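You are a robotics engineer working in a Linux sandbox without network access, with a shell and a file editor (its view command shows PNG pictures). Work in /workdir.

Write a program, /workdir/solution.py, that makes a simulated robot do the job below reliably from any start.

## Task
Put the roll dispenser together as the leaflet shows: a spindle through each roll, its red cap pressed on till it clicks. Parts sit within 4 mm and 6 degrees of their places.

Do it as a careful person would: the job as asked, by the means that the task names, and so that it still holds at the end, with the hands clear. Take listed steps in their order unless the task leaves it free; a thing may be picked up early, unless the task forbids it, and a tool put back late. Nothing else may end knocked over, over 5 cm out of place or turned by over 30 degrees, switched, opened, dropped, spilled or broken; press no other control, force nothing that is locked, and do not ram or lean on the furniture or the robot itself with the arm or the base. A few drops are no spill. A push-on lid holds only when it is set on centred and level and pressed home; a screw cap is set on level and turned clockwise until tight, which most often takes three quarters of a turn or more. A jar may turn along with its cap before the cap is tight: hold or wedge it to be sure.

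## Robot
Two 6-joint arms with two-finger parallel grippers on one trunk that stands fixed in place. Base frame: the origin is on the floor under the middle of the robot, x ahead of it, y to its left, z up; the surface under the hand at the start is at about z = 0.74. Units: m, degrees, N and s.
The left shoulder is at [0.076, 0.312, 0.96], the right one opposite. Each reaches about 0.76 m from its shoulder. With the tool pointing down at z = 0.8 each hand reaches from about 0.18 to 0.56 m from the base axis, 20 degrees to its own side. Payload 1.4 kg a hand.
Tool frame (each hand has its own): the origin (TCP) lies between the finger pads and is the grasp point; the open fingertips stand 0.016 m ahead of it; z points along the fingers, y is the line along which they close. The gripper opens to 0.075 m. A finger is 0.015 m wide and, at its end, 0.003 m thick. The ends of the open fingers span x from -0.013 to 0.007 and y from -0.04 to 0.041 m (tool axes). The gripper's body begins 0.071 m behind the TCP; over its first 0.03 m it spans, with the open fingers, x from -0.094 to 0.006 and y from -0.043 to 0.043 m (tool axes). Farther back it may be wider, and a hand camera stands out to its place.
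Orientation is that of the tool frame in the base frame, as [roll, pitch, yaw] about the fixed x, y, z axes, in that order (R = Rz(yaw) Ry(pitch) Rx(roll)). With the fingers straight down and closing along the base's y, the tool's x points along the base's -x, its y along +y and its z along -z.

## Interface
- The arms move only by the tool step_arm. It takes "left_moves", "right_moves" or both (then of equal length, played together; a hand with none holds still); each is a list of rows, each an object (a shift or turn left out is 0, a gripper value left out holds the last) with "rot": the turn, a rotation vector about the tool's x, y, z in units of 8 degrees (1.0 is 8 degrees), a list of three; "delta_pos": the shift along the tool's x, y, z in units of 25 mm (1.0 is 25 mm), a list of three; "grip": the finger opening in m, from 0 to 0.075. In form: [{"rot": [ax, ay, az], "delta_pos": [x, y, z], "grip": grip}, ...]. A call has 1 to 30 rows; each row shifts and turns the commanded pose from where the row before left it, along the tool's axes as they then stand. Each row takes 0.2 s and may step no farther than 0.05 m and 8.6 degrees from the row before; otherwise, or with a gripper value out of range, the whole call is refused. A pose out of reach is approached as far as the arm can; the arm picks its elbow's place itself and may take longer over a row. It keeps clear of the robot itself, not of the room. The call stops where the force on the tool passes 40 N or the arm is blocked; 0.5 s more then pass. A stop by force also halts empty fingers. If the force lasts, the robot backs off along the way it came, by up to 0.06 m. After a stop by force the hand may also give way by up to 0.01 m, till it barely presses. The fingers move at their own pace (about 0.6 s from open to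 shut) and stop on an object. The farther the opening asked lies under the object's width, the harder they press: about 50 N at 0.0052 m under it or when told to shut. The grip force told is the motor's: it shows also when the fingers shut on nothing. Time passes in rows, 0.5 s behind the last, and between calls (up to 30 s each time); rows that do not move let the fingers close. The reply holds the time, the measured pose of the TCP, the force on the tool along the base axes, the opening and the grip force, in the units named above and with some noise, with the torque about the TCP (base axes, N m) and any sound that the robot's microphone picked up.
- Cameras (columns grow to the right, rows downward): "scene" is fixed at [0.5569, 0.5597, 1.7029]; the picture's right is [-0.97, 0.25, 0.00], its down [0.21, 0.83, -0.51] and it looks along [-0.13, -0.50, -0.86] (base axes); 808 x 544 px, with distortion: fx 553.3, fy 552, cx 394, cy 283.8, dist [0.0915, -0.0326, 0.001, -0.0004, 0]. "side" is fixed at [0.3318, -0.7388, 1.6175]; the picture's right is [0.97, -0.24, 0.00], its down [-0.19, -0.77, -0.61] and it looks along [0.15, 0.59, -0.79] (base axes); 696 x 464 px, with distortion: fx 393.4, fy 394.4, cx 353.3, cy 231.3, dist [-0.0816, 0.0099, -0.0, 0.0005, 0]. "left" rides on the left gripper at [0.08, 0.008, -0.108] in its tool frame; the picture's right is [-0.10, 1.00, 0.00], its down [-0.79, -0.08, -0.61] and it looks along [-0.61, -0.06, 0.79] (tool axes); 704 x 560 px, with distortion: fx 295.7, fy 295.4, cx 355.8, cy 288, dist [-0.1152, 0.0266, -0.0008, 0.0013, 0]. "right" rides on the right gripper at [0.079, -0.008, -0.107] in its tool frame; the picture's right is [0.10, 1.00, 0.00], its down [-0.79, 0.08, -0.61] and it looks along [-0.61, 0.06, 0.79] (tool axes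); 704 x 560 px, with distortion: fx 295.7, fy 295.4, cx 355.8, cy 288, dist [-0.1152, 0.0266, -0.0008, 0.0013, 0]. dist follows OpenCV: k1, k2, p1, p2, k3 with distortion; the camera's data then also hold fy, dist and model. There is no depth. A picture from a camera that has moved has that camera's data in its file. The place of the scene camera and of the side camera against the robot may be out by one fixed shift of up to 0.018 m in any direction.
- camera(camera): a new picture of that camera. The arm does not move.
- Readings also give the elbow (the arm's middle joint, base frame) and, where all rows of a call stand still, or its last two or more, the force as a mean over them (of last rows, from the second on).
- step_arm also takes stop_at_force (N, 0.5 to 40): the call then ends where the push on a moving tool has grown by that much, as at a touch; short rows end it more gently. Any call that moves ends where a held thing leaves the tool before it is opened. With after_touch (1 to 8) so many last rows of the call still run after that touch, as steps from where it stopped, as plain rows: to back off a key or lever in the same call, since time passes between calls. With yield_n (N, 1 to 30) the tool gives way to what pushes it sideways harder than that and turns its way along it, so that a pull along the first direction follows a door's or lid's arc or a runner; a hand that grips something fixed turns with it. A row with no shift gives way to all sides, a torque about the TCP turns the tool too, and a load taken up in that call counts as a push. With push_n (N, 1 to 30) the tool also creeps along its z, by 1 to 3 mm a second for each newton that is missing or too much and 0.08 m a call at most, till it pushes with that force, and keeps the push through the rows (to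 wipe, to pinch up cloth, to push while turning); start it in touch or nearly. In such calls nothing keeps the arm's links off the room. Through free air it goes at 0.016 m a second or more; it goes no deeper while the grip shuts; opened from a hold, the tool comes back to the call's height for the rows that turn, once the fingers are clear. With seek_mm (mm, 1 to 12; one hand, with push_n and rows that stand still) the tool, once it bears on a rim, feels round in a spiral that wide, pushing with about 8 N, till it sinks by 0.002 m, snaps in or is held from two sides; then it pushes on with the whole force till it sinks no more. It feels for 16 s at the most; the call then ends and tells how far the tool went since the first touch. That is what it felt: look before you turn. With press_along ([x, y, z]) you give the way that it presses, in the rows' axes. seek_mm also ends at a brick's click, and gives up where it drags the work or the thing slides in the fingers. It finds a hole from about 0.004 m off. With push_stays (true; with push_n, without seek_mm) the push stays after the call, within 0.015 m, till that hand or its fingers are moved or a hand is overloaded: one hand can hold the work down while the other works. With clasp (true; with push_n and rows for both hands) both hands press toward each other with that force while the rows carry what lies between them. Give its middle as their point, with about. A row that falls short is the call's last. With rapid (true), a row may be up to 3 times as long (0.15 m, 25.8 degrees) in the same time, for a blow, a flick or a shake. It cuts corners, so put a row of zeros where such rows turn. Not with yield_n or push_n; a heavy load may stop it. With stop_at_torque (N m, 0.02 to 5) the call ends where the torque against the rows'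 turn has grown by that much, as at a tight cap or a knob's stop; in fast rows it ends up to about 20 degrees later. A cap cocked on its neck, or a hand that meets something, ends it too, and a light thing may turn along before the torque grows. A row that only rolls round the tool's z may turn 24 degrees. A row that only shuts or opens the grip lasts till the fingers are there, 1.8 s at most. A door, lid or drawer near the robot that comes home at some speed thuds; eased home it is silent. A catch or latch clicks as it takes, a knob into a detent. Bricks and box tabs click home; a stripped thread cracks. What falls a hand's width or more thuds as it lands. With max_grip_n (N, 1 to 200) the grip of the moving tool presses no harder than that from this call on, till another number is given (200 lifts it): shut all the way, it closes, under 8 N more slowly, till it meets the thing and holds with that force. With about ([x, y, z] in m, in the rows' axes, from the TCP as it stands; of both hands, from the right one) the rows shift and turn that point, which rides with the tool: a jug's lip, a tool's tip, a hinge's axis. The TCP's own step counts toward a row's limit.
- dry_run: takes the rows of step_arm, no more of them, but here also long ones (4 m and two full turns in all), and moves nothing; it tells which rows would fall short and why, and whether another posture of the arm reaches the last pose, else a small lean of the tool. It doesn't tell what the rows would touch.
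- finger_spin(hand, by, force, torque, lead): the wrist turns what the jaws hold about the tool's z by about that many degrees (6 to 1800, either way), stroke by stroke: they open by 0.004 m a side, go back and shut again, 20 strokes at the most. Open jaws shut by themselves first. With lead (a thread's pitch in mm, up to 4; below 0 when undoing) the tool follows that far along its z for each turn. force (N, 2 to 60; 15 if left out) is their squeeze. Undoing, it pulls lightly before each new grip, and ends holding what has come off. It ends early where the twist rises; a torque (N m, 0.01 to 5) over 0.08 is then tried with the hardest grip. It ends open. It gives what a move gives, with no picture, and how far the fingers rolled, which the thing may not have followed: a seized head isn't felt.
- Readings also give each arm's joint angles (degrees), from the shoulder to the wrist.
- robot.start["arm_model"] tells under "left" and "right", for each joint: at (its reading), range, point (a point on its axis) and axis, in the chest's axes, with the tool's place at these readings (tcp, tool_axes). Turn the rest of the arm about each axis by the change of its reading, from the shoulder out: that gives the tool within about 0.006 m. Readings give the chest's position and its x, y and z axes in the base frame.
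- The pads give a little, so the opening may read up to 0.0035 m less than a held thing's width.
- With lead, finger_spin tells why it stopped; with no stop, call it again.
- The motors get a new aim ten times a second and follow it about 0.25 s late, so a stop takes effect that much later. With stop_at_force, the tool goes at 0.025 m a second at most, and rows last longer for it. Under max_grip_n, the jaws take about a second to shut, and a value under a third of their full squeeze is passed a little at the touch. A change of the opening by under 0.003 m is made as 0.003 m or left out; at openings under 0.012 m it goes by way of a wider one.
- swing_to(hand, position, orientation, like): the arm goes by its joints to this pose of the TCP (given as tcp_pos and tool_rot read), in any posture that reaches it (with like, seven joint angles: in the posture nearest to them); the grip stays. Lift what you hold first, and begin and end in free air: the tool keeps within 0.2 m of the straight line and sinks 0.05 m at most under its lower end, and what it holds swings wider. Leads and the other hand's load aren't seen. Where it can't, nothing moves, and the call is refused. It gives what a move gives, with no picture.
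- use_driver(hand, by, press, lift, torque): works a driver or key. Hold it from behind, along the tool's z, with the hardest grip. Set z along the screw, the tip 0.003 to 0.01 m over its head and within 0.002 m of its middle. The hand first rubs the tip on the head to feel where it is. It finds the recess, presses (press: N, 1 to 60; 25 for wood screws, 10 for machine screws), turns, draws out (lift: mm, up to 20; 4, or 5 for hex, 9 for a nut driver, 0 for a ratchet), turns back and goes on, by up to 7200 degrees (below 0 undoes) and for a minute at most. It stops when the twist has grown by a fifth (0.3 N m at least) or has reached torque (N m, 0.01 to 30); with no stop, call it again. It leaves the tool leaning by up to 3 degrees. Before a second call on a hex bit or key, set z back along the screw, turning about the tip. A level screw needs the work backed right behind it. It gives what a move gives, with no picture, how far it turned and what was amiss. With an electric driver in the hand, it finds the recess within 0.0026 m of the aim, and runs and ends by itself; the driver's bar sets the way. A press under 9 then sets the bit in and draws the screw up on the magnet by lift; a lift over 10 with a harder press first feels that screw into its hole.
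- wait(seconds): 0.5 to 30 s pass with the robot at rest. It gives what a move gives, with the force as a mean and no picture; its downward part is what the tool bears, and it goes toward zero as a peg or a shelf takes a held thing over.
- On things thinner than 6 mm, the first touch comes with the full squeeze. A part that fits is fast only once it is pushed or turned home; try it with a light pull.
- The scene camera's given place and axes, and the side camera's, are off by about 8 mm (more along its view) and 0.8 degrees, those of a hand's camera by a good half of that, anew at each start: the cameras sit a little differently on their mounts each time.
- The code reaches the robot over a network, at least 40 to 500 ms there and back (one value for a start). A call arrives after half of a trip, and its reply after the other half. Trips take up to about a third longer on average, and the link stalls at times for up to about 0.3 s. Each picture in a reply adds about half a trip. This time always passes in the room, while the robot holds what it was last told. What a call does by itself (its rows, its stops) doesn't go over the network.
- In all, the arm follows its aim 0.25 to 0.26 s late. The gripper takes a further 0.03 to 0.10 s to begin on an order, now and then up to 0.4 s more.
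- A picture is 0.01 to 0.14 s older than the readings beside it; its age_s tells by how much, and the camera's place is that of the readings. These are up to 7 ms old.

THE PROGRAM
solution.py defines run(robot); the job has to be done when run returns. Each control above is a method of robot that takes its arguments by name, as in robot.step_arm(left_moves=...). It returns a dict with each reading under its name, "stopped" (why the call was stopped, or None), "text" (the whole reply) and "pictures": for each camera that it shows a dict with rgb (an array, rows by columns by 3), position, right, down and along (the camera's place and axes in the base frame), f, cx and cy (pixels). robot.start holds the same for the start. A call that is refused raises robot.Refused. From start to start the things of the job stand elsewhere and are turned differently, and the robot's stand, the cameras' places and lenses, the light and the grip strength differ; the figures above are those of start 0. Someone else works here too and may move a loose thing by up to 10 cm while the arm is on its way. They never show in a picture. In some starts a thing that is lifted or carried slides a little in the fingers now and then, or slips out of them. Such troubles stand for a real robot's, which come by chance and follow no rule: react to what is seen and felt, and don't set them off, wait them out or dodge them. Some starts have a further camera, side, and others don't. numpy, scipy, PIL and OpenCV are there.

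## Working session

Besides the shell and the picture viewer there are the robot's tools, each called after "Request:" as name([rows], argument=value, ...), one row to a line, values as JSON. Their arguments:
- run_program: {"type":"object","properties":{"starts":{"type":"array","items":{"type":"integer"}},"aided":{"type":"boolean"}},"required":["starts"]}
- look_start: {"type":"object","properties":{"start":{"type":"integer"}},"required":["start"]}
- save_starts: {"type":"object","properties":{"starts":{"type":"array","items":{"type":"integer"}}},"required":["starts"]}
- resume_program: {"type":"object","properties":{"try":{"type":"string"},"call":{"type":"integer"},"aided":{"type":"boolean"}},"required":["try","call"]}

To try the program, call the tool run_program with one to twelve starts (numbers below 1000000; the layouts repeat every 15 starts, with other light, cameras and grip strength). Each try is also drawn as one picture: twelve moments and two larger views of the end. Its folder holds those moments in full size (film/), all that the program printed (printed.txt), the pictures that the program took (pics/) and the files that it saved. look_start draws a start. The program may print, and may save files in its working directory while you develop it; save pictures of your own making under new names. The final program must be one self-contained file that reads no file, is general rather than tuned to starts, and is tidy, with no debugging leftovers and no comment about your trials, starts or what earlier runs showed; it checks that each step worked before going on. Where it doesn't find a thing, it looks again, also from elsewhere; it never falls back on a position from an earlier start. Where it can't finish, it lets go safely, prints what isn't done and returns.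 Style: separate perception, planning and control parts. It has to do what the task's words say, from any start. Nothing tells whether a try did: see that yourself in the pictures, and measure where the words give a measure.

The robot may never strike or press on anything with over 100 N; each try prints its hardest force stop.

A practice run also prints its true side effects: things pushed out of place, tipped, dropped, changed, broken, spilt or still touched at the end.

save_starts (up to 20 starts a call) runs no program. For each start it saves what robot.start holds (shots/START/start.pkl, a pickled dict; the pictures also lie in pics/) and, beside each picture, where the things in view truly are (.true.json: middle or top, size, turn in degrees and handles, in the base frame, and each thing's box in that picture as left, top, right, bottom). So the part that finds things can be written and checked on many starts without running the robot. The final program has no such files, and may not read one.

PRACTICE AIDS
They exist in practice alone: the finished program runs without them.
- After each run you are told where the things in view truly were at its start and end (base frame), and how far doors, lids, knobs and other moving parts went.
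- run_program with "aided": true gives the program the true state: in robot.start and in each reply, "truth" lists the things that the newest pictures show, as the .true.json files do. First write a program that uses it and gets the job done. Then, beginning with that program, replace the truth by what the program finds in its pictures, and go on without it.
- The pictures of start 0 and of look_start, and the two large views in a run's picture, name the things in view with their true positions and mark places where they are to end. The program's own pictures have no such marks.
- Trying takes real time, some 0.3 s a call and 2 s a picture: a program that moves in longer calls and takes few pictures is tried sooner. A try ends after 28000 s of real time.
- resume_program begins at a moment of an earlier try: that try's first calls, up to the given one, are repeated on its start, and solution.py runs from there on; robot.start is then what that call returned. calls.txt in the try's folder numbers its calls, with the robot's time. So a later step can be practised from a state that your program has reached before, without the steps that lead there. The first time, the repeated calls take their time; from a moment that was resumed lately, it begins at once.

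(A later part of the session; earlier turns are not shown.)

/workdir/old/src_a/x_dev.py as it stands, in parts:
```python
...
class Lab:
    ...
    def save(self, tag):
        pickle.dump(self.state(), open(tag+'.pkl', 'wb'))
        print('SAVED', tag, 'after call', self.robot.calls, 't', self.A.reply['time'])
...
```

Request:
run_program(starts=[1221,1222,1223,1224,1225,1226,1227,1228,1229,1230,1231,1232])

```text
start 1221: the program ran to its end; ended at 564 s after 396 calls; force stops 0; side effects: none; picture: runs/049_start1221/film.png
truly, at the start (base frame, m): dispenser frame middle [0.53, 0.171, 0.769], turned -94.0 degrees; baking paper refill middle [0.519, 0.413, 0.762], turned -86.0 degrees; cling film refill middle [0.676, 0.454, 0.762], turned -53.0 degrees; food bag refill middle [0.32, 0.315, 0.762], turned 86.0 degrees; spindle middle [0.401, -0.125, 0.761], turned 8.0 degrees; spindle middle [0.461, -0.117, 0.761], turned 8.0 degrees; spindle middle [0.52, -0.109, 0.761], turned 8.0 degrees; guide bar middle [0.643, -0.167, 0.751], turned -91.0 degrees; end cap middle [0.321, 0.555, 0.754], turned -22.0 degrees; end cap middle [0.321, 0.619, 0.754], turned 15.0 degrees; end cap middle [0.5, 0.619, 0.754], turned 30.0 degrees; foil sample middle [0.298, -0.599, 0.751], turned -2.0 degrees; paper sample middle [0.473, -0.604, 0.751], turned 3.0 degrees; spindle rest middle [0.459, -0.106, 0.752], turned -82.0 degrees; sample box inner wall middle [0.388, -0.719, 0.741], turned to -0.0 degrees (shut 90.0, open 0.0); sample box wall top middle [0.388, -0.75, 0.741], turned to -0.0 degrees (shut 90.0, open 0.0)
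truly, at the end (base frame, m): dispenser frame middle [0.326, 0.217, 0.769], turned -77.0 degrees; baking paper refill middle [0.283, 0.208, 0.776], turned -77.0 degrees; cling film refill middle [0.341, 0.223, 0.776], turned 103.0 degrees; food bag refill middle [0.4, 0.236, 0.776], turned 103.0 degrees; spindle middle [0.4, 0.231, 0.776], turned 13.0 degrees; spindle middle [0.283, 0.203, 0.776], turned 13.0 degrees; spindle middle [0.343, 0.217, 0.776], turned 13.0 degrees; guide bar middle [0.24, 0.197, 0.765], turned -77.0 degrees; end cap middle [0.312, 0.345, 0.776], turned 13.0 degrees; end cap middle [0.37, 0.358, 0.776], turned -167.0 degrees; end cap middle [0.253, 0.33, 0.776], turned 13.0 degrees; foil sample middle [0.298, -0.599, 0.751], turned -2.0 degrees; paper sample middle [0.473, -0.604, 0.751], turned 3.0 degrees; sample box inner wall middle [0.388, -0.719, 0.741], turned to -0.0 degrees (shut 90.0, open 0.0); sample box wall top middle [0.388, -0.75, 0.741], turned to -0.0 degrees (shut 90.0, open 0.0); sample box right front ear middle [0.251, -0.782, 0.741], turned to -0.0 degrees (shut 90.0, open 0.0)
truly, parts that move: sample box inner wall turns from 90 (shut) to 0 (open) degrees: -0 at the start, -0 to -0 on the way, -0 at the end; sample box wall top turns from 90 (shut) to 0 (open) degrees: -0 at the start, -0 to -0 on the way, -0 at the end; sample box right front ear turns from 90 (shut) to 0 (open) degrees: -0 at the start, -0 to -0 on the way, -0 at the end
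Setback: the green roll is no longer in the left hand
The dispenser is put together.

start 1222: the program ran to its end; ended at 637 s after 381 calls; force stops 0; side effects: none; picture: runs/049_start1222/film.png
truly, at the start (base frame, m): dispenser frame middle [0.534, 0.027, 0.769], turned -89.0 degrees; baking paper refill middle [0.553, 0.294, 0.762], turned -73.0 degrees; cling film refill middle [0.713, 0.355, 0.762], turned 105.0 degrees; food bag refill middle [0.419, 0.291, 0.762], turned -111.0 degrees; spindle middle [0.45, -0.252, 0.761], turned 2.0 degrees; spindle middle [0.51, -0.25, 0.761], turned 2.0 degrees; spindle middle [0.57, -0.248, 0.761], turned 2.0 degrees; guide bar middle [0.426, -0.439, 0.751], turned -4.0 degrees; end cap middle [0.39, 0.435, 0.754], turned -7.0 degrees; end cap middle [0.443, 0.444, 0.754], turned 10.0 degrees; end cap middle [0.611, 0.448, 0.754], turned 16.0 degrees; spindle rest middle [0.509, -0.239, 0.752], turned -88.0 degrees; foil sample middle [0.348, -0.749, 0.751], turned -2.0 degrees
truly, at the end (base frame, m): dispenser frame middle [0.404, 0.102, 0.769], turned -72.0 degrees; baking paper refill middle [0.363, 0.088, 0.776], turned 108.0 degrees; cling film refill middle [0.42, 0.105, 0.776], turned -72.0 degrees; food bag refill middle [0.475, 0.126, 0.776], turned 108.0 degrees; spindle middle [0.364, 0.084, 0.776], turned 18.0 degrees; spindle middle [0.421, 0.103, 0.776], turned -162.0 degrees; spindle middle [0.477, 0.121, 0.776], turned 18.0 degrees; guide bar middle [0.319, 0.074, 0.765], turned 108.0 degrees; end cap middle [0.323, 0.208, 0.776], turned 18.0 degrees; end cap middle [0.38, 0.227, 0.776], turned 18.0 degrees; end cap middle [0.436, 0.246, 0.776], turned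 18.0 degrees; spindle rest middle [0.51, -0.239, 0.752], turned -88.0 degrees; foil sample middle [0.348, -0.749, 0.751], turned -2.0 degrees
truly, parts that move: sample box inner wall turns from 90 (shut) to 0 (open) degrees: -0 at the start, -0 to -0 on the way, -0 at the end
The dispenser is put together.

start 1223: the program ran to its end; ended at 574 s after 408 calls; force stops 0; side effects: none; picture: runs/049_start1223/film.png
truly, at the start (base frame, m): dispenser frame middle [0.545, 0.224, 0.769], turned 93.0 degrees; baking paper refill middle [0.258, 0.46, 0.762], turned -85.0 degrees; cling film refill middle [0.637, 0.514, 0.762], turned 4.0 degrees; food bag refill middle [0.358, 0.303, 0.762], turned -103.0 degrees; spindle middle [0.383, -0.034, 0.761], turned -31.0 degrees; spindle middle [0.435, -0.065, 0.761], turned -31.0 degrees; spindle middle [0.486, -0.096, 0.761], turned -31.0 degrees; guide bar middle [0.635, -0.317, 0.751], turned 23.0 degrees; end cap middle [0.514, 0.628, 0.754], turned -15.0 degrees; end cap middle [0.452, 0.619, 0.754], turned 19.0 degrees; end cap middle [0.398, 0.606, 0.754], turned 23.0 degrees; spindle rest middle [0.44, -0.055, 0.752], turned -121.0 degrees
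truly, at the end (base frame, m): dispenser frame middle [0.417, 0.304, 0.769], turned -99.0 degrees; baking paper refill middle [0.373, 0.312, 0.776], turned 81.0 degrees; cling film refill middle [0.434, 0.303, 0.776], turned 81.0 degrees; food bag refill middle [0.491, 0.294, 0.776], turned 81.0 degrees; spindle middle [0.373, 0.307, 0.776], turned -9.0 degrees; spindle middle [0.432, 0.297, 0.776], turned -9.0 degrees; spindle middle [0.492, 0.288, 0.776], turned -9.0 degrees; guide bar middle [0.329, 0.319, 0.765], turned -99.0 degrees; end cap middle [0.511, 0.418, 0.776], turned -9.0 degrees; end cap middle [0.393, 0.436, 0.776], turned -9.0 degrees; end cap middle [0.452, 0.427, 0.776], turned -9.0 degrees; foil sample middle [0.298, -0.599, 0.751], turned -2.0 degrees; paper sample middle [0.473, -0.604, 0.751], turned 3.0 degrees; sample box inner wall middle [0.388, -0.719, 0.741], turned to -0.0 degrees (shut 90.0, open 0.0); sample box wall top middle [0.388, -0.75, 0.741], turned to -0.0 degrees (shut 90.0, open 0.0); sample box right front ear middle [0.251, -0.782, 0.741], turned to -0.0 degrees (shut 90.0, open 0.0)
truly, parts that move: sample box inner wall turns from 90 (shut) to 0 (open) degrees: -0 at the start, -0 to -0 on the way, -0 at the end; sample box right front ear turns from 90 (shut) to 0 (open) degrees: -0 at the start, -0 to -0 on the way, -0 at the end; sample box wall top turns from 90 (shut) to 0 (open) degrees: -0 at the start, -0 to -0 on the way, -0 at the end; sample box front wall turns from 90 (shut) to 0 (open) degrees: -0 at the start, -0 to -0 on the way, -0 at the end
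The dispenser is put together.

start 1224: the program ran to its end; ended at 632 s after 431 calls; force stops 0; side effects: none; picture: runs/049_start1224/film.png
truly, at the start (base frame, m): dispenser frame middle [0.503, 0.091, 0.769], turned -80.0 degrees; baking paper refill middle [0.57, 0.525, 0.762], turned -92.0 degrees; cling film refill middle [0.647, 0.355, 0.762], turned -95.0 degrees; food bag refill middle [0.327, 0.338, 0.762], turned 147.0 degrees; spindle middle [0.514, -0.192, 0.761], turned -2.0 degrees; spindle middle [0.574, -0.194, 0.761], turned -2.0 degrees; spindle middle [0.634, -0.196, 0.761], turned -2.0 degrees; guide bar middle [0.474, -0.378, 0.751], turned 168.0 degrees; end cap middle [0.469, 0.365, 0.754], turned 0.0 degrees; end cap middle [0.51, 0.578, 0.754], turned -19.0 degrees; end cap middle [0.508, 0.444, 0.754], turned 32.0 degrees; foil sample middle [0.298, -0.699, 0.751], turned -2.0 degrees; paper sample middle [0.473, -0.704, 0.751], turned 3.0 degrees; spindle rest middle [0.574, -0.183, 0.752], turned -92.0 degrees
truly, at the end (base frame, m): dispenser frame middle [0.389, 0.122, 0.769], turned -99.0 degrees; baking paper refill middle [0.346, 0.129, 0.776], turned 81.0 degrees; cling film refill middle [0.405, 0.119, 0.776], turned 81.0 degrees; food bag refill middle [0.464, 0.111, 0.776], turned -100.0 degrees; spindle middle [0.464, 0.105, 0.776], turned -10.0 degrees; spindle middle [0.405, 0.115, 0.776], turned -9.0 degrees; spindle middle [0.346, 0.125, 0.776], turned -9.0 degrees; guide bar middle [0.302, 0.137, 0.765], turned -100.0 degrees; end cap middle [0.485, 0.234, 0.776], turned -10.0 degrees; end cap middle [0.426, 0.245, 0.776], turned -9.0 degrees; end cap middle [0.367, 0.254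, 0.776], turned -9.0 degrees; foil sample middle [0.298, -0.699, 0.751], turned -2.0 degrees; paper sample middle [0.473, -0.704, 0.751], turned 3.0 degrees
Setback: the cap 2 cannot be brought there as it is held
The dispenser is put together.

start 1225: the program ran to its end; ended at 663 s after 466 calls; force stops 0; side effects: none; picture: runs/049_start1225/film.png
truly, at the start (base frame, m): dispenser frame middle [0.453, 0.291, 0.769], turned -1.0 degrees; baking paper refill middle [0.514, 0.548, 0.762], turned -84.0 degrees; cling film refill middle [0.685, 0.565, 0.762], turned 178.0 degrees; food bag refill middle [0.371, 0.569, 0.762], turned 38.0 degrees; spindle middle [0.331, 0.006, 0.761], turned -15.0 degrees; spindle middle [0.389, -0.01, 0.761], turned -15.0 degrees; spindle middle [0.447, -0.025, 0.761], turned -15.0 degrees; guide bar middle [0.616, -0.249, 0.751], turned -17.0 degrees; end cap middle [0.331, 0.69, 0.754], turned 30.0 degrees; end cap middle [0.521, 0.765, 0.754], turned -18.0 degrees; end cap middle [0.597, 0.634, 0.754], turned -19.0 degrees; spindle rest middle [0.391, 0.001, 0.752], turned -105.0 degrees
truly, at the end (base frame, m): dispenser frame middle [0.352, 0.341, 0.769], turned -92.0 degrees; baking paper refill middle [0.308, 0.341, 0.776], turned 89.0 degrees; cling film refill middle [0.368, 0.34, 0.776], turned 88.0 degrees; food bag refill middle [0.427, 0.341, 0.776], turned -92.0 degrees; spindle middle [0.308, 0.338, 0.776], turned -1.0 degrees; spindle middle [0.368, 0.336, 0.776], turned -1.0 degrees; spindle middle [0.427, 0.333, 0.776], turned 178.0 degrees; guide bar middle [0.263, 0.344, 0.765], turned 89.0 degrees; end cap middle [0.431, 0.464, 0.776], turned -2.0 degrees; end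 cap middle [0.311, 0.469, 0.776], turned -1.0 degrees; end cap middle [0.371, 0.467, 0.776], turned -1.0 degrees; foil sample middle [0.298, -0.499, 0.751], turned -2.0 degrees; paper sample middle [0.473, -0.504, 0.751], turned 3.0 degrees; sample box inner wall middle [0.388, -0.619, 0.741], turned to -0.0 degrees (shut 90.0, open 0.0); sample box wall top middle [0.388, -0.65, 0.741], turned to -0.0 degrees (shut 90.0, open 0.0); sample box right front ear middle [0.251, -0.682, 0.741], turned to -0.0 degrees (shut 90.0, open 0.0)
truly, parts that move: sample box inner wall turns from 90 (shut) to 0 (open) degrees: -0 at the start, -0 to -0 on the way, -0 at the end; sample box right front ear turns from 90 (shut) to 0 (open) degrees: -0 at the start, -0 to -0 on the way, -0 at the end; sample box wall top turns from 90 (shut) to 0 (open) degrees: -0 at the start, -0 to -0 on the way, -0 at the end; sample box front wall turns from 90 (shut) to 0 (open) degrees: -0 at the start, -0 to -0 on the way, -0 at the end; sample box left front ear turns from 90 (shut) to 0 (open) degrees: -0 at the start, -0 to -0 on the way, -0 at the end
Setback: the white roll is no longer in the left hand
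Setback: the bar is no longer in the left hand
The dispenser is put together.

start 1226: the program ran to its end; ended at 512 s after 380 calls; force stops 0; side effects: none; picture: runs/049_start1226/film.png
truly, at the start (base frame, m): dispenser frame middle [0.528, -0.159, 0.769], turned -87.0 degrees; baking paper refill middle [0.482, 0.08, 0.762], turned -84.0 degrees; cling film refill middle [0.633, 0.162, 0.762], turned 90.0 degrees; food bag refill middle [0.335, -0.189, 0.762], turned 77.0 degrees; spindle middle [0.506, -0.433, 0.761], turned 3.0 degrees; spindle middle [0.566, -0.43, 0.761], turned 3.0 degrees; spindle middle [0.626, -0.427, 0.761], turned 3.0 degrees; guide bar middle [0.6, -0.674, 0.751], turned 161.0 degrees; end cap middle [0.375, 0.197, 0.754], turned -29.0 degrees; end cap middle [0.39, 0.294, 0.754], turned 37.0 degrees; end cap middle [0.384, 0.1, 0.754], turned 1.0 degrees; red label screen middle [0.457, 0.625, 0.746], turned -85.0 degrees; yellow label screen middle [0.542, 0.647, 0.746], turned -93.0 degrees
truly, at the end (base frame, m): dispenser frame middle [0.362, -0.202, 0.769], turned -109.0 degrees; baking paper refill middle [0.32, -0.188, 0.776], turned -109.0 degrees; cling film refill middle [0.377, -0.207, 0.776], turned -109.0 degrees; food bag refill middle [0.434, -0.226, 0.776], turned 71.0 degrees; spindle middle [0.432, -0.23, 0.776], turned -19.0 degrees; spindle middle [0.375, -0.211, 0.776], turned -19.0 degrees; spindle middle [0.318, -0.191, 0.776], turned -19.0 degrees; guide bar middle [0.277, -0.172, 0.765], turned -109.0 degrees; end cap middle [0.474, -0.106, 0.776], turned -19.0 degrees; end cap middle [0.417, -0.087, 0.776], turned -19.0 degrees; end cap middle [0.361, -0.067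, 0.776], turned -19.0 degrees; red label screen middle [0.457, 0.625, 0.746], turned -85.0 degrees; spindle rest middle [0.566, -0.419, 0.752], turned -87.0 degrees; yellow label screen middle [0.542, 0.647, 0.746], turned -93.0 degrees
truly, parts that move: sample box inner wall turns from 90 (shut) to 0 (open) degrees: -0 at the start, -0 to -0 on the way, -0 at the end
The dispenser is put together.

start 1227: the program ran to its end; ended at 512 s after 381 calls; force stops 0; side effects: none; picture: runs/049_start1227/film.png
truly, at the start (base frame, m): dispenser frame middle [0.576, 0.028, 0.769], turned -95.0 degrees; baking paper refill middle [0.384, 0.378, 0.762], turned 0.0 degrees; cling film refill middle [0.682, 0.309, 0.762], turned 104.0 degrees; food bag refill middle [0.378, 0.253, 0.762], turned -143.0 degrees; spindle middle [0.447, -0.279, 0.761], turned 17.0 degrees; spindle middle [0.504, -0.261, 0.761], turned 17.0 degrees; spindle middle [0.562, -0.243, 0.761], turned 17.0 degrees; guide bar middle [0.5, -0.525, 0.751], turned 24.0 degrees; end cap middle [0.404, 0.445, 0.754], turned -14.0 degrees; end cap middle [0.564, 0.512, 0.754], turned 15.0 degrees; end cap middle [0.528, 0.459, 0.754], turned 32.0 degrees; spindle rest middle [0.501, -0.251, 0.752], turned -73.0 degrees; foil sample middle [0.348, -0.749, 0.751], turned -2.0 degrees
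truly, at the end (base frame, m): dispenser frame middle [0.479, 0.088, 0.769], turned -77.0 degrees; baking paper refill middle [0.437, 0.079, 0.776], turned -76.0 degrees; cling film refill middle [0.495, 0.094, 0.776], turned -76.0 degrees; food bag refill middle [0.553, 0.106, 0.776], turned 103.0 degrees; spindle middle [0.438, 0.074, 0.776], turned 13.0 degrees; spindle middle [0.555, 0.102, 0.776], turned -167.0 degrees; spindle middle [0.496, 0.088, 0.776], turned 14.0 degrees; guide bar middle [0.393, 0.067, 0.765], turned 103.0 degrees; end cap middle [0.465, 0.215, 0.776], turned 14.0 degrees; end cap middle [0.408, 0.201, 0.776], turned 13.0 degrees; end cap middle [0.524, 0.229, 0.776], turned 13.0 degrees; spindle rest middle [0.501, -0.25, 0.752], turned -72.0 degrees; foil sample middle [0.348, -0.749, 0.751], turned -2.0 degrees
truly, parts that move: sample box inner wall turns from 90 (shut) to 0 (open) degrees: -0 at the start, -0 to -0 on the way, -0 at the end; sample box wall top turns from 90 (shut) to 0 (open) degrees: -0 at the start, -0 to -0 on the way, -0 at the end
Setback: the frame cannot be slid to its site
The dispenser is put together.

start 1228: the program ran to its end; ended at 583 s after 336 calls; force stops 0; side effects: none; picture: runs/049_start1228/film.png
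truly, at the start (base frame, m): dispenser frame middle [0.57, 0.047, 0.769], turned -91.0 degrees; baking paper refill middle [0.576, 0.29, 0.762], turned -94.0 degrees; cling film refill middle [0.656, 0.28, 0.762], turned -84.0 degrees; food bag refill middle [0.39, 0.283, 0.762], turned -6.0 degrees; spindle middle [0.392, -0.279, 0.761], turned 26.0 degrees; spindle middle [0.446, -0.254, 0.761], turned 26.0 degrees; spindle middle [0.501, -0.228, 0.761], turned 26.0 degrees; guide bar middle [0.67, -0.483, 0.751], turned -2.0 degrees; end cap middle [0.478, 0.421, 0.754], turned 9.0 degrees; end cap middle [0.514, 0.507, 0.754], turned -2.0 degrees; end cap middle [0.44, 0.347, 0.754], turned -19.0 degrees; spindle rest middle [0.441, -0.244, 0.752], turned -64.0 degrees
truly, at the end (base frame, m): dispenser frame middle [0.385, 0.099, 0.769], turned -78.0 degrees; baking paper refill middle [0.342, 0.091, 0.776], turned 102.0 degrees; cling film refill middle [0.4, 0.102, 0.776], turned 102.0 degrees; food bag refill middle [0.46, 0.116, 0.776], turned -78.0 degrees; spindle middle [0.461, 0.111, 0.776], turned 12.0 degrees; spindle middle [0.344, 0.086, 0.776], turned 12.0 degrees; spindle middle [0.402, 0.099, 0.776], turned 12.0 degrees; guide bar middle [0.299, 0.081, 0.765], turned 102.0 degrees; end cap middle [0.375, 0.227, 0.776], turned 12.0 degrees; end cap middle [0.316, 0.214, 0.776], turned 12.0 degrees; end cap middle [0.434, 0.239, 0.776], turned 12.0 degrees; spindle rest middle [0.442, -0.244, 0.752], turned -64.0 degrees; foil sample middle [0.348, -0.749, 0.751], turned -2.0 degrees
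truly, parts that move: sample box inner wall turns from 90 (shut) to 0 (open) degrees: -0 at the start, -0 to -0 on the way, -0 at the end
The dispenser is put together.

start 1229: the program ran to its end; ended at 881 s after 330 calls; force stops 0; side effects: dp bags on the floor; picture: runs/049_start1229/film.png
truly, at the start (base frame, m): dispenser frame middle [0.553, -0.21, 0.769], turned -97.0 degrees; baking paper refill middle [0.493, 0.047, 0.762], turned -107.0 degrees; cling film refill middle [0.694, 0.127, 0.762], turned -113.0 degrees; food bag refill middle [0.34, -0.191, 0.762], turned -67.0 degrees; spindle middle [0.41, -0.535, 0.761], turned 30.0 degrees; spindle middle [0.462, -0.504, 0.761], turned 30.0 degrees; spindle middle [0.514, -0.474, 0.761], turned 30.0 degrees; guide bar middle [0.525, -0.737, 0.751], turned 20.0 degrees; end cap middle [0.427, 0.182, 0.754], turned 27.0 degrees; end cap middle [0.484, 0.297, 0.754], turned 29.0 degrees; end cap middle [0.397, 0.096, 0.754], turned -15.0 degrees; red label screen middle [0.457, 0.575, 0.746], turned -85.0 degrees; spindle rest middle [0.456, -0.495, 0.752], turned -60.0 degrees; yellow label screen middle [0.542, 0.597, 0.746], turned -93.0 degrees
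truly, at the end (base frame, m): dispenser frame middle [0.553, -0.21, 0.769], turned -97.0 degrees; baking paper refill middle [0.493, 0.047, 0.762], turned -107.0 degrees; cling film refill middle [0.694, 0.127, 0.762], turned -113.0 degrees; spindle middle [0.41, -0.535, 0.761], turned 30.0 degrees; spindle middle [0.462, -0.504, 0.761], turned 30.0 degrees; spindle middle [0.514, -0.474, 0.761], turned 30.0 degrees; guide bar middle [0.525, -0.737, 0.751], turned 20.0 degrees; end cap middle [0.427, 0.182, 0.754], turned 27.0 degrees; end cap middle [0.484, 0.297, 0.754], turned 29.0 degrees; end cap middle [0.397, 0.096, 0.754], turned -15.0 degrees; spindle rest middle [0.456, -0.495, 0.752], turned -60.0 degrees; red label screen middle [0.457, 0.575, 0.746], turned -85.0 degrees; yellow label screen middle [0.542, 0.597, 0.746], turned -93.0 degrees
Setback: the green roll is no longer in the right hand
Setback: the green roll is nowhere to be seen
Setback: the green roll is nowhere to be seen
Setback: the green roll is nowhere to be seen
Setback: the green roll is nowhere to be seen
Setback: the green roll is nowhere to be seen
Setback: the green roll is nowhere to be seen
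Not done: finding the green roll, setting up the frame, laying in the green roll, laying in the white roll, laying in the brown roll, fitting spindle 1, fitting spindle 2, fitting spindle 3, fitting cap 1, fitting cap 2, fitting cap 3, fitting the guide bar

start 1230: the program ran to its end; ended at 665 s after 413 calls; force stops 0; side effects: none; picture: runs/049_start1230/film.png
truly, at the start (base frame, m): dispenser frame middle [0.329, 0.037, 0.769], turned -177.0 degrees; baking paper refill middle [0.369, 0.314, 0.762], turned -93.0 degrees; cling film refill middle [0.723, 0.286, 0.762], turned 14.0 degrees; food bag refill middle [0.569, -0.042, 0.762], turned 27.0 degrees; spindle middle [0.414, -0.312, 0.761], turned 3.0 degrees; spindle middle [0.474, -0.309, 0.761], turned 3.0 degrees; spindle middle [0.534, -0.306, 0.761], turned 3.0 degrees; guide bar middle [0.509, -0.533, 0.751], turned 171.0 degrees; end cap middle [0.521, 0.275, 0.754], turned 19.0 degrees; end cap middle [0.437, 0.347, 0.754], turned -22.0 degrees; end cap middle [0.567, 0.385, 0.754], turned -16.0 degrees; spindle rest middle [0.473, -0.298, 0.752], turned -87.0 degrees; foil sample middle [0.298, -0.799, 0.751], turned -2.0 degrees; red label screen middle [0.457, 0.775, 0.746], turned -85.0 degrees
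truly, at the end (base frame, m): dispenser frame middle [0.392, 0.032, 0.769], turned -88.0 degrees; baking paper refill middle [0.349, 0.032, 0.776], turned 92.0 degrees; cling film refill middle [0.408, 0.033, 0.776], turned -88.0 degrees; food bag refill middle [0.469, 0.036, 0.776], turned 92.0 degrees; spindle middle [0.347, 0.027, 0.776], turned 2.0 degrees; spindle middle [0.468, 0.031, 0.776], turned 2.0 degrees; spindle middle [0.407, 0.029, 0.776], turned 2.0 degrees; guide bar middle [0.302, 0.03, 0.765], turned -88.0 degrees; end cap middle [0.402, 0.16, 0.776], turned 2.0 degrees; end cap middle [0.463, 0.162, 0.776], turned 2.0 degrees; end cap middle [0.343, 0.158, 0.776], turned 2.0 degrees; spindle rest middle [0.472, -0.298, 0.752], turned -88.0 degrees; foil sample middle [0.298, -0.799, 0.751], turned -2.0 degrees
truly, parts that move: sample box inner wall turns from 90 (shut) to 0 (open) degrees: -0 at the start, -0 to -0 on the way, -0 at the end; sample box wall top turns from 90 (shut) to 0 (open) degrees: -0 at the start, -0 to -0 on the way, -0 at the end
The dispenser is put together.

start 1231: the program ran to its end; ended at 611 s after 398 calls; force stops 1, the hardest at 53 N; side effects: none; picture: runs/049_start1231/film.png
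truly, at the start (base frame, m): dispenser frame middle [0.512, 0.25, 0.769], turned -85.0 degrees; baking paper refill middle [0.25, 0.682, 0.762], turned -90.0 degrees; cling film refill middle [0.271, 0.342, 0.762], turned 72.0 degrees; food bag refill middle [0.561, 0.514, 0.762], turned -73.0 degrees; spindle middle [0.299, -0.072, 0.761], turned 32.0 degrees; spindle middle [0.35, -0.04, 0.761], turned 32.0 degrees; spindle middle [0.401, -0.008, 0.761], turned 32.0 degrees; guide bar middle [0.511, -0.253, 0.751], turned -14.0 degrees; end cap middle [0.378, 0.642, 0.754], turned 11.0 degrees; end cap middle [0.5, 0.701, 0.754], turned -4.0 degrees; end cap middle [0.444, 0.674, 0.754], turned -19.0 degrees; foil sample middle [0.248, -0.549, 0.751], turned -2.0 degrees; paper sample middle [0.423, -0.554, 0.751], turned 3.0 degrees; spindle rest middle [0.344, -0.031, 0.752], turned -58.0 degrees; sample box inner wall middle [0.338, -0.669, 0.741], turned to -0.0 degrees (shut 90.0, open 0.0); sample box wall top middle [0.338, -0.7, 0.741], turned to -0.0 degrees (shut 90.0, open 0.0)
truly, at the end (base frame, m): dispenser frame middle [0.437, 0.305, 0.769], turned -109.0 degrees; baking paper refill middle [0.396, 0.321, 0.776], turned 71.0 degrees; cling film refill middle [0.452, 0.302, 0.776], turned -110.0 degrees; food bag refill middle [0.509, 0.283, 0.776], turned 71.0 degrees; spindle middle [0.394, 0.315, 0.776], turned 161.0 degrees; spindle middle [0.507, 0.277, 0.776], turned 161.0 degrees; spindle middle [0.451, 0.296, 0.776], turned -19.0 degrees; guide bar middle [0.353, 0.335, 0.765], turned 71.0 degrees; end cap middle [0.437, 0.439, 0.776], turned -19.0 degrees; end cap middle [0.494, 0.42, 0.776], turned -19.0 degrees; end cap middle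 [0.55, 0.4, 0.776], turned 161.0 degrees; foil sample middle [0.248, -0.549, 0.751], turned -2.0 degrees; paper sample middle [0.423, -0.554, 0.751], turned 3.0 degrees; sample box inner wall middle [0.338, -0.669, 0.741], turned to -0.0 degrees (shut 90.0, open 0.0); sample box wall top middle [0.338, -0.7, 0.741], turned to -0.0 degrees (shut 90.0, open 0.0); sample box front wall middle [0.338, -0.731, 0.741], turned to -0.0 degrees (shut 90.0, open 0.0)
truly, parts that move: sample box inner wall turns from 90 (shut) to 0 (open) degrees: -0 at the start, -0 to -0 on the way, -0 at the end; sample box wall top turns from 90 (shut) to 0 (open) degrees: -0 at the start, -0 to -0 on the way, -0 at the end; sample box front wall turns from 90 (shut) to 0 (open) degrees: -0 at the start, -0 to -0 on the way, -0 at the end
The dispenser is put together.

start 1232: the program ran to its end; ended at 460 s after 338 calls; force stops 0; side effects: none; picture: runs/049_start1232/film.png
truly, at the start (base frame, m): dispenser frame middle [0.553, -0.029, 0.769], turned -92.0 degrees; baking paper refill middle [0.525, 0.208, 0.762], turned -81.0 degrees; cling film refill middle [0.623, 0.236, 0.762], turned -83.0 degrees; food bag refill middle [0.371, 0.251, 0.762], turned -165.0 degrees; spindle middle [0.435, -0.303, 0.761], turned -9.0 degrees; spindle middle [0.494, -0.312, 0.761], turned -9.0 degrees; spindle middle [0.554, -0.322, 0.761], turned -9.0 degrees; guide bar middle [0.625, -0.56, 0.751], turned -145.0 degrees; end cap middle [0.426, 0.34, 0.754], turned -4.0 degrees; end cap middle [0.352, 0.467, 0.754], turned 13.0 degrees; end cap middle [0.479, 0.381, 0.754], turned -37.0 degrees; spindle rest middle [0.496, -0.301, 0.752], turned -99.0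 degrees; red label screen middle [0.457, 0.775, 0.746], turned -85.0 degrees
truly, at the end (base frame, m): dispenser frame middle [0.356, 0.044, 0.769], turned -83.0 degrees; baking paper refill middle [0.313, 0.039, 0.776], turned 97.0 degrees; cling film refill middle [0.371, 0.047, 0.776], turned 97.0 degrees; food bag refill middle [0.432, 0.055, 0.776], turned 97.0 degrees; spindle middle [0.313, 0.035, 0.776], turned 7.0 degrees; spindle middle [0.372, 0.042, 0.776], turned 7.0 degrees; spindle middle [0.431, 0.05, 0.776], turned 7.0 degrees; guide bar middle [0.267, 0.034, 0.765], turned -83.0 degrees; end cap middle [0.356, 0.172, 0.776], turned 7.0 degrees; end cap middle [0.297, 0.165, 0.776], turned 7.0 degrees; end cap middle [0.415, 0.18, 0.776], turned 7.0 degrees; spindle rest middle [0.495, -0.301, 0.752], turned -100.0 degrees; foil sample middle [0.298, -0.799, 0.751], turned -2.0 degrees
truly, parts that move: sample box inner wall turns from 90 (shut) to 0 (open) degrees: -0 at the start, -0 to -0 on the way, -0 at the end; sample box left front ear turns from 90 (shut) to 0 (open) degrees: -0 at the start, -0 to -0 on the way, -0 at the end
The dispenser is put together.
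```

View /workdir/runs/049_start1229/film.png

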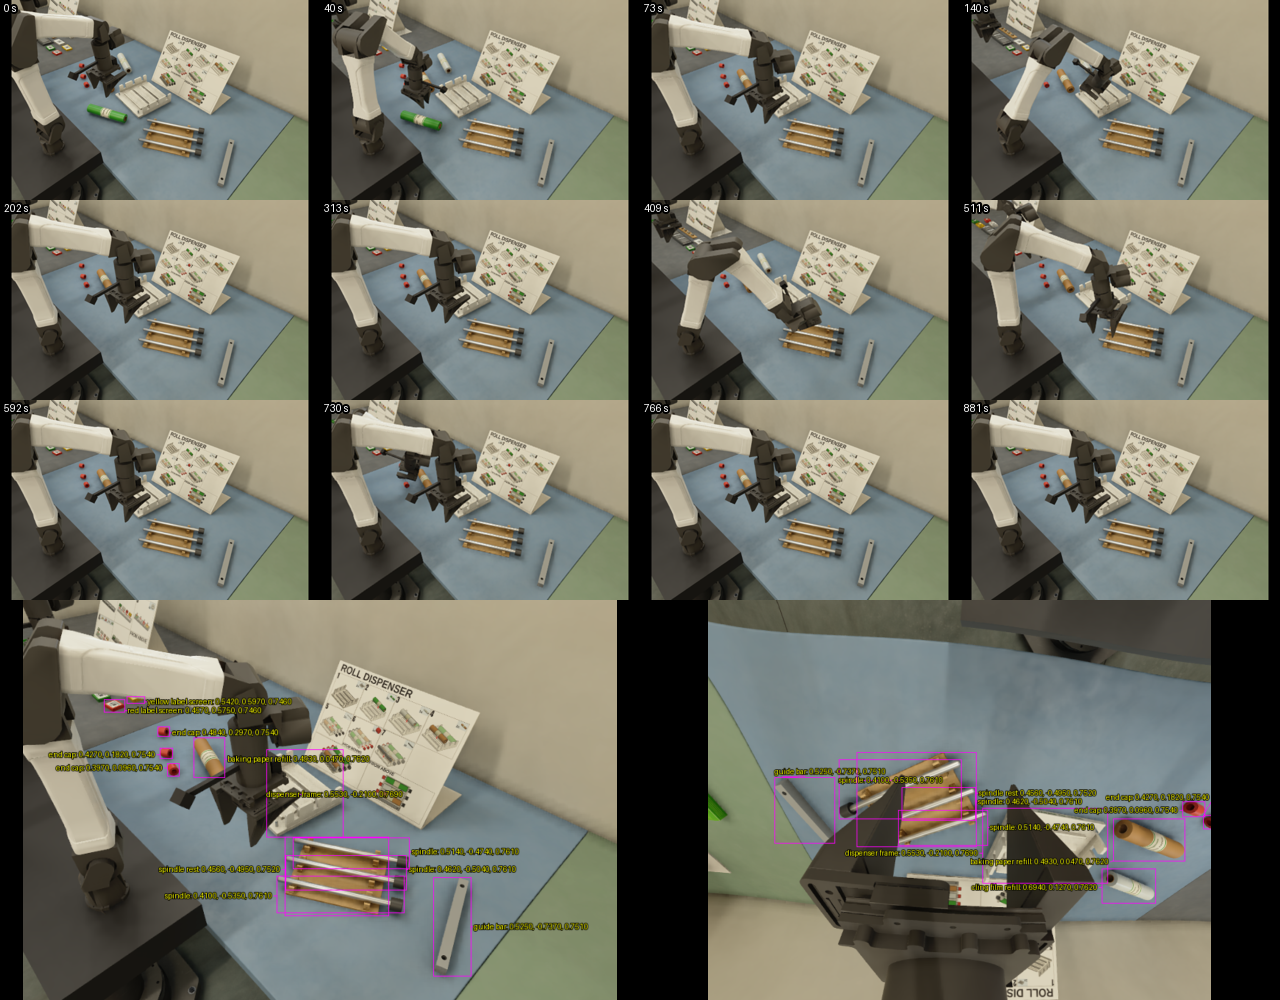

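```bash
cd /workdir && cat chk.py && ls runs/049_start1229 && head -50 runs/049_start1229/calls.txt | cut -c1-200; ls runs/049_start1229/pics | head -40; python3 chk.py 049 | cut -c1-60
```

```text
# end deviations from the last truth in aided logs, or from pasted text (stdin)
import sys,re,glob,pickle,numpy as np
def report(tag,things):
    fr=[t for t in things if t[0]=='dispenser frame'][0]; sp=[t for t in things if t[0]=='spindle']; cp=[t for t in things if t[0]=='end cap']
    a=np.radians(fr[2]); 
    if len(sp)==3 and len(cp)==3:
        d=np.mean([t[1] for t in sp],0)-np.mean([t[1] for t in cp],0); b=np.arctan2(d[1],d[0]); a+=np.clip((b-a+np.pi)%(2*np.pi)-np.pi,-.0087,.0087)
    R=np.array([[np.cos(a),np.sin(a),0],[-np.sin(a),np.cos(a),0],[0,0,1]]); out=[]; worst=0
    for n,p,yaw in things:
        q=R@(np.array(p)-fr[1])*1000; cy=min((76,16,-44),key=lambda y:abs(y-q[1]))
        want={'food bag refill':(0,76,7),'cling film refill':(0,16,7),'baking paper refill':(0,-44,7),'spindle':(4,cy,7),'end cap':(-127,cy,7),'guide bar':(0,-89,-4)}.get(n)
        if want is None: continue
        e=q-want; dy=(yaw-fr[2]+45)%90-45; worst=max(worst,np.linalg.norm(e)); out.append('%s %.1f,%.1f%s'%(n.split()[-1 if n in('end cap','guide bar') else 0][:4],e[0],e[1],' z%.0f'%e[2] if abs(e[2])>1.2 else '')+(' yaw%d'%dy if abs(dy)>1.5 else ''))
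    print(tag,'n',len(out),'worst %.1f |'%worst,' | '.join(out))
if len(sys.argv)>1:
    for d in sorted(glob.glob(f'runs/{sys.argv[1]}*')):
        f=open(d+'/log.pkl','rb'); last=[]
        while 1:
            try: e=pickle.load(f)
            except Exception: break
            if e[0]=='camera': last=(last+[e[2]['truth']])[-3:]
        T={(t['name'],tuple(np.round(t['centre'],2))):t for tr in last for t in tr if 'centre' in t and 'yaw' in t}
        report(d[5:],[(t['name'],np.array(t['centre']),t['yaw']) for t in T.values()])
else:
    for l in sys.stdin:
        if 'middle' in l: report(l.split(':')[0],[(m[0].strip(),np.array(eval(m[1])),float(m[2])) for m in re.findall(r'([a-z ]+) middle (\[[^\]]*\]), turned (-?[\d.]+) degrees',l)])
calls.txt
film
film.png
pics
printed.txt
solution.py
1 6.3 s step_arm
2 8.0 s step_arm
3 8.0 s camera
4 8.7 s camera
5 10.4 s step_arm
6 10.5 s camera
7 13.4 s step_arm
8 13.4 s camera
9 15.6 s step_arm
10 15.7 s camera
11 18.8 s step_arm
12 20.8 s step_arm
13 20.9 s camera
14 23.9 s step_arm
15 23.9 s camera
16 24.5 s camera
17 33.7 s step_arm
18 33.8 s camera
19 35.4 s step_arm
20 36.6 s step_arm
21 38.4 s step_arm
22 40.1 s step_arm
23 41.7 s wait
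24 42.5 s step_arm
25 43.3 s step_arm
26 46.9 s step_arm
27 47.0 s camera
28 47.6 s camera
29 48.1 s camera
30 48.7 s camera
31 51.9 s step_arm
32 52.0 s camera
33 57.9 s step_arm
34 61.5 s step_arm
35 61.6 s camera
36 65.7 s step_arm
37 65.8 s camera
38 72.9 s step_arm
39 73.0 s camera
40 73.8 s camera
41 75.3 s step_arm
42 75.4 s camera
43 81.7 s step_arm
44 81.8 s camera
45 86.2 s step_arm
46 86.3 s camera
47 92.3 s step_arm
48 94.3 s step_arm
49 94.4 s camera
50 100.1 s step_arm
000_left.json
000_left.png
000_right.json
000_right.png
000_scene.json
000_scene.png
000_side.json
000_side.png
004_scene.json
004_scene.png
005_side.json
005_side.png
007_right.json
007_right.png
010_right.json
010_right.png
012_left.json
012_left.png
016_left.json
016_left.png
019_scene.json
019_scene.png
020_side.json
020_side.png
023_right.json
023_right.png
034_scene.json
034_scene.png
035_side.json
035_side.png
036_scene.json
036_scene.png
037_side.json
037_side.png
039_right.json
039_right.png
043_left.json
043_left.png
046_left.json
046_left.pngTraceback (most recent call last):
  File "/workdir/chk.py", line 17, in <module>
    f=open(d+'/log.pkl','rb'); last=[]
FileNotFoundError: [Errno 2] No such file or directory: 'runs/049_start1221/log.pkl'
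```

```bash
cd /workdir && python3 - <<'E'
from PIL import Image
d='runs/049_start1229/pics/'
fs=['020_side','023_right','034_scene','035_side','036_scene','037_side']
ims=[Image.open(d+f+'.png').convert('RGB').resize((640,440)) for f in fs]
M=Image.new('RGB',(1920,880))
for i,m in enumerate(ims): M.paste(m,((i%3)*640,(i//3)*440))
M.save('v/m1229.png')
E
ls runs/049_start1229/film; cat runs/049_start1229/pics/034_scene.json | head -c 600
```

```text
00_0s.png
01_40s.png
02_73s.png
03_140s.png
04_202s.png
05_313s.png
06_409s.png
07_511s.png
08_592s.png
09_730s.png
10_766s.png
11_881s.png
{"position": [-0.0266, -0.8973, 1.5106], "right": [0.7187, -0.6953, 0.0], "down": [-0.4614, -0.4769, -0.7481], "along": [0.5202, 0.5376, -0.6636], "f": 580.3, "cx": 394.0, "cy": 283.8, "fy": 579.0, "dist": [0.0915, -0.0326, 0.001, -0.0004, 0], "model": "radial", "age_s": 0.055}
```

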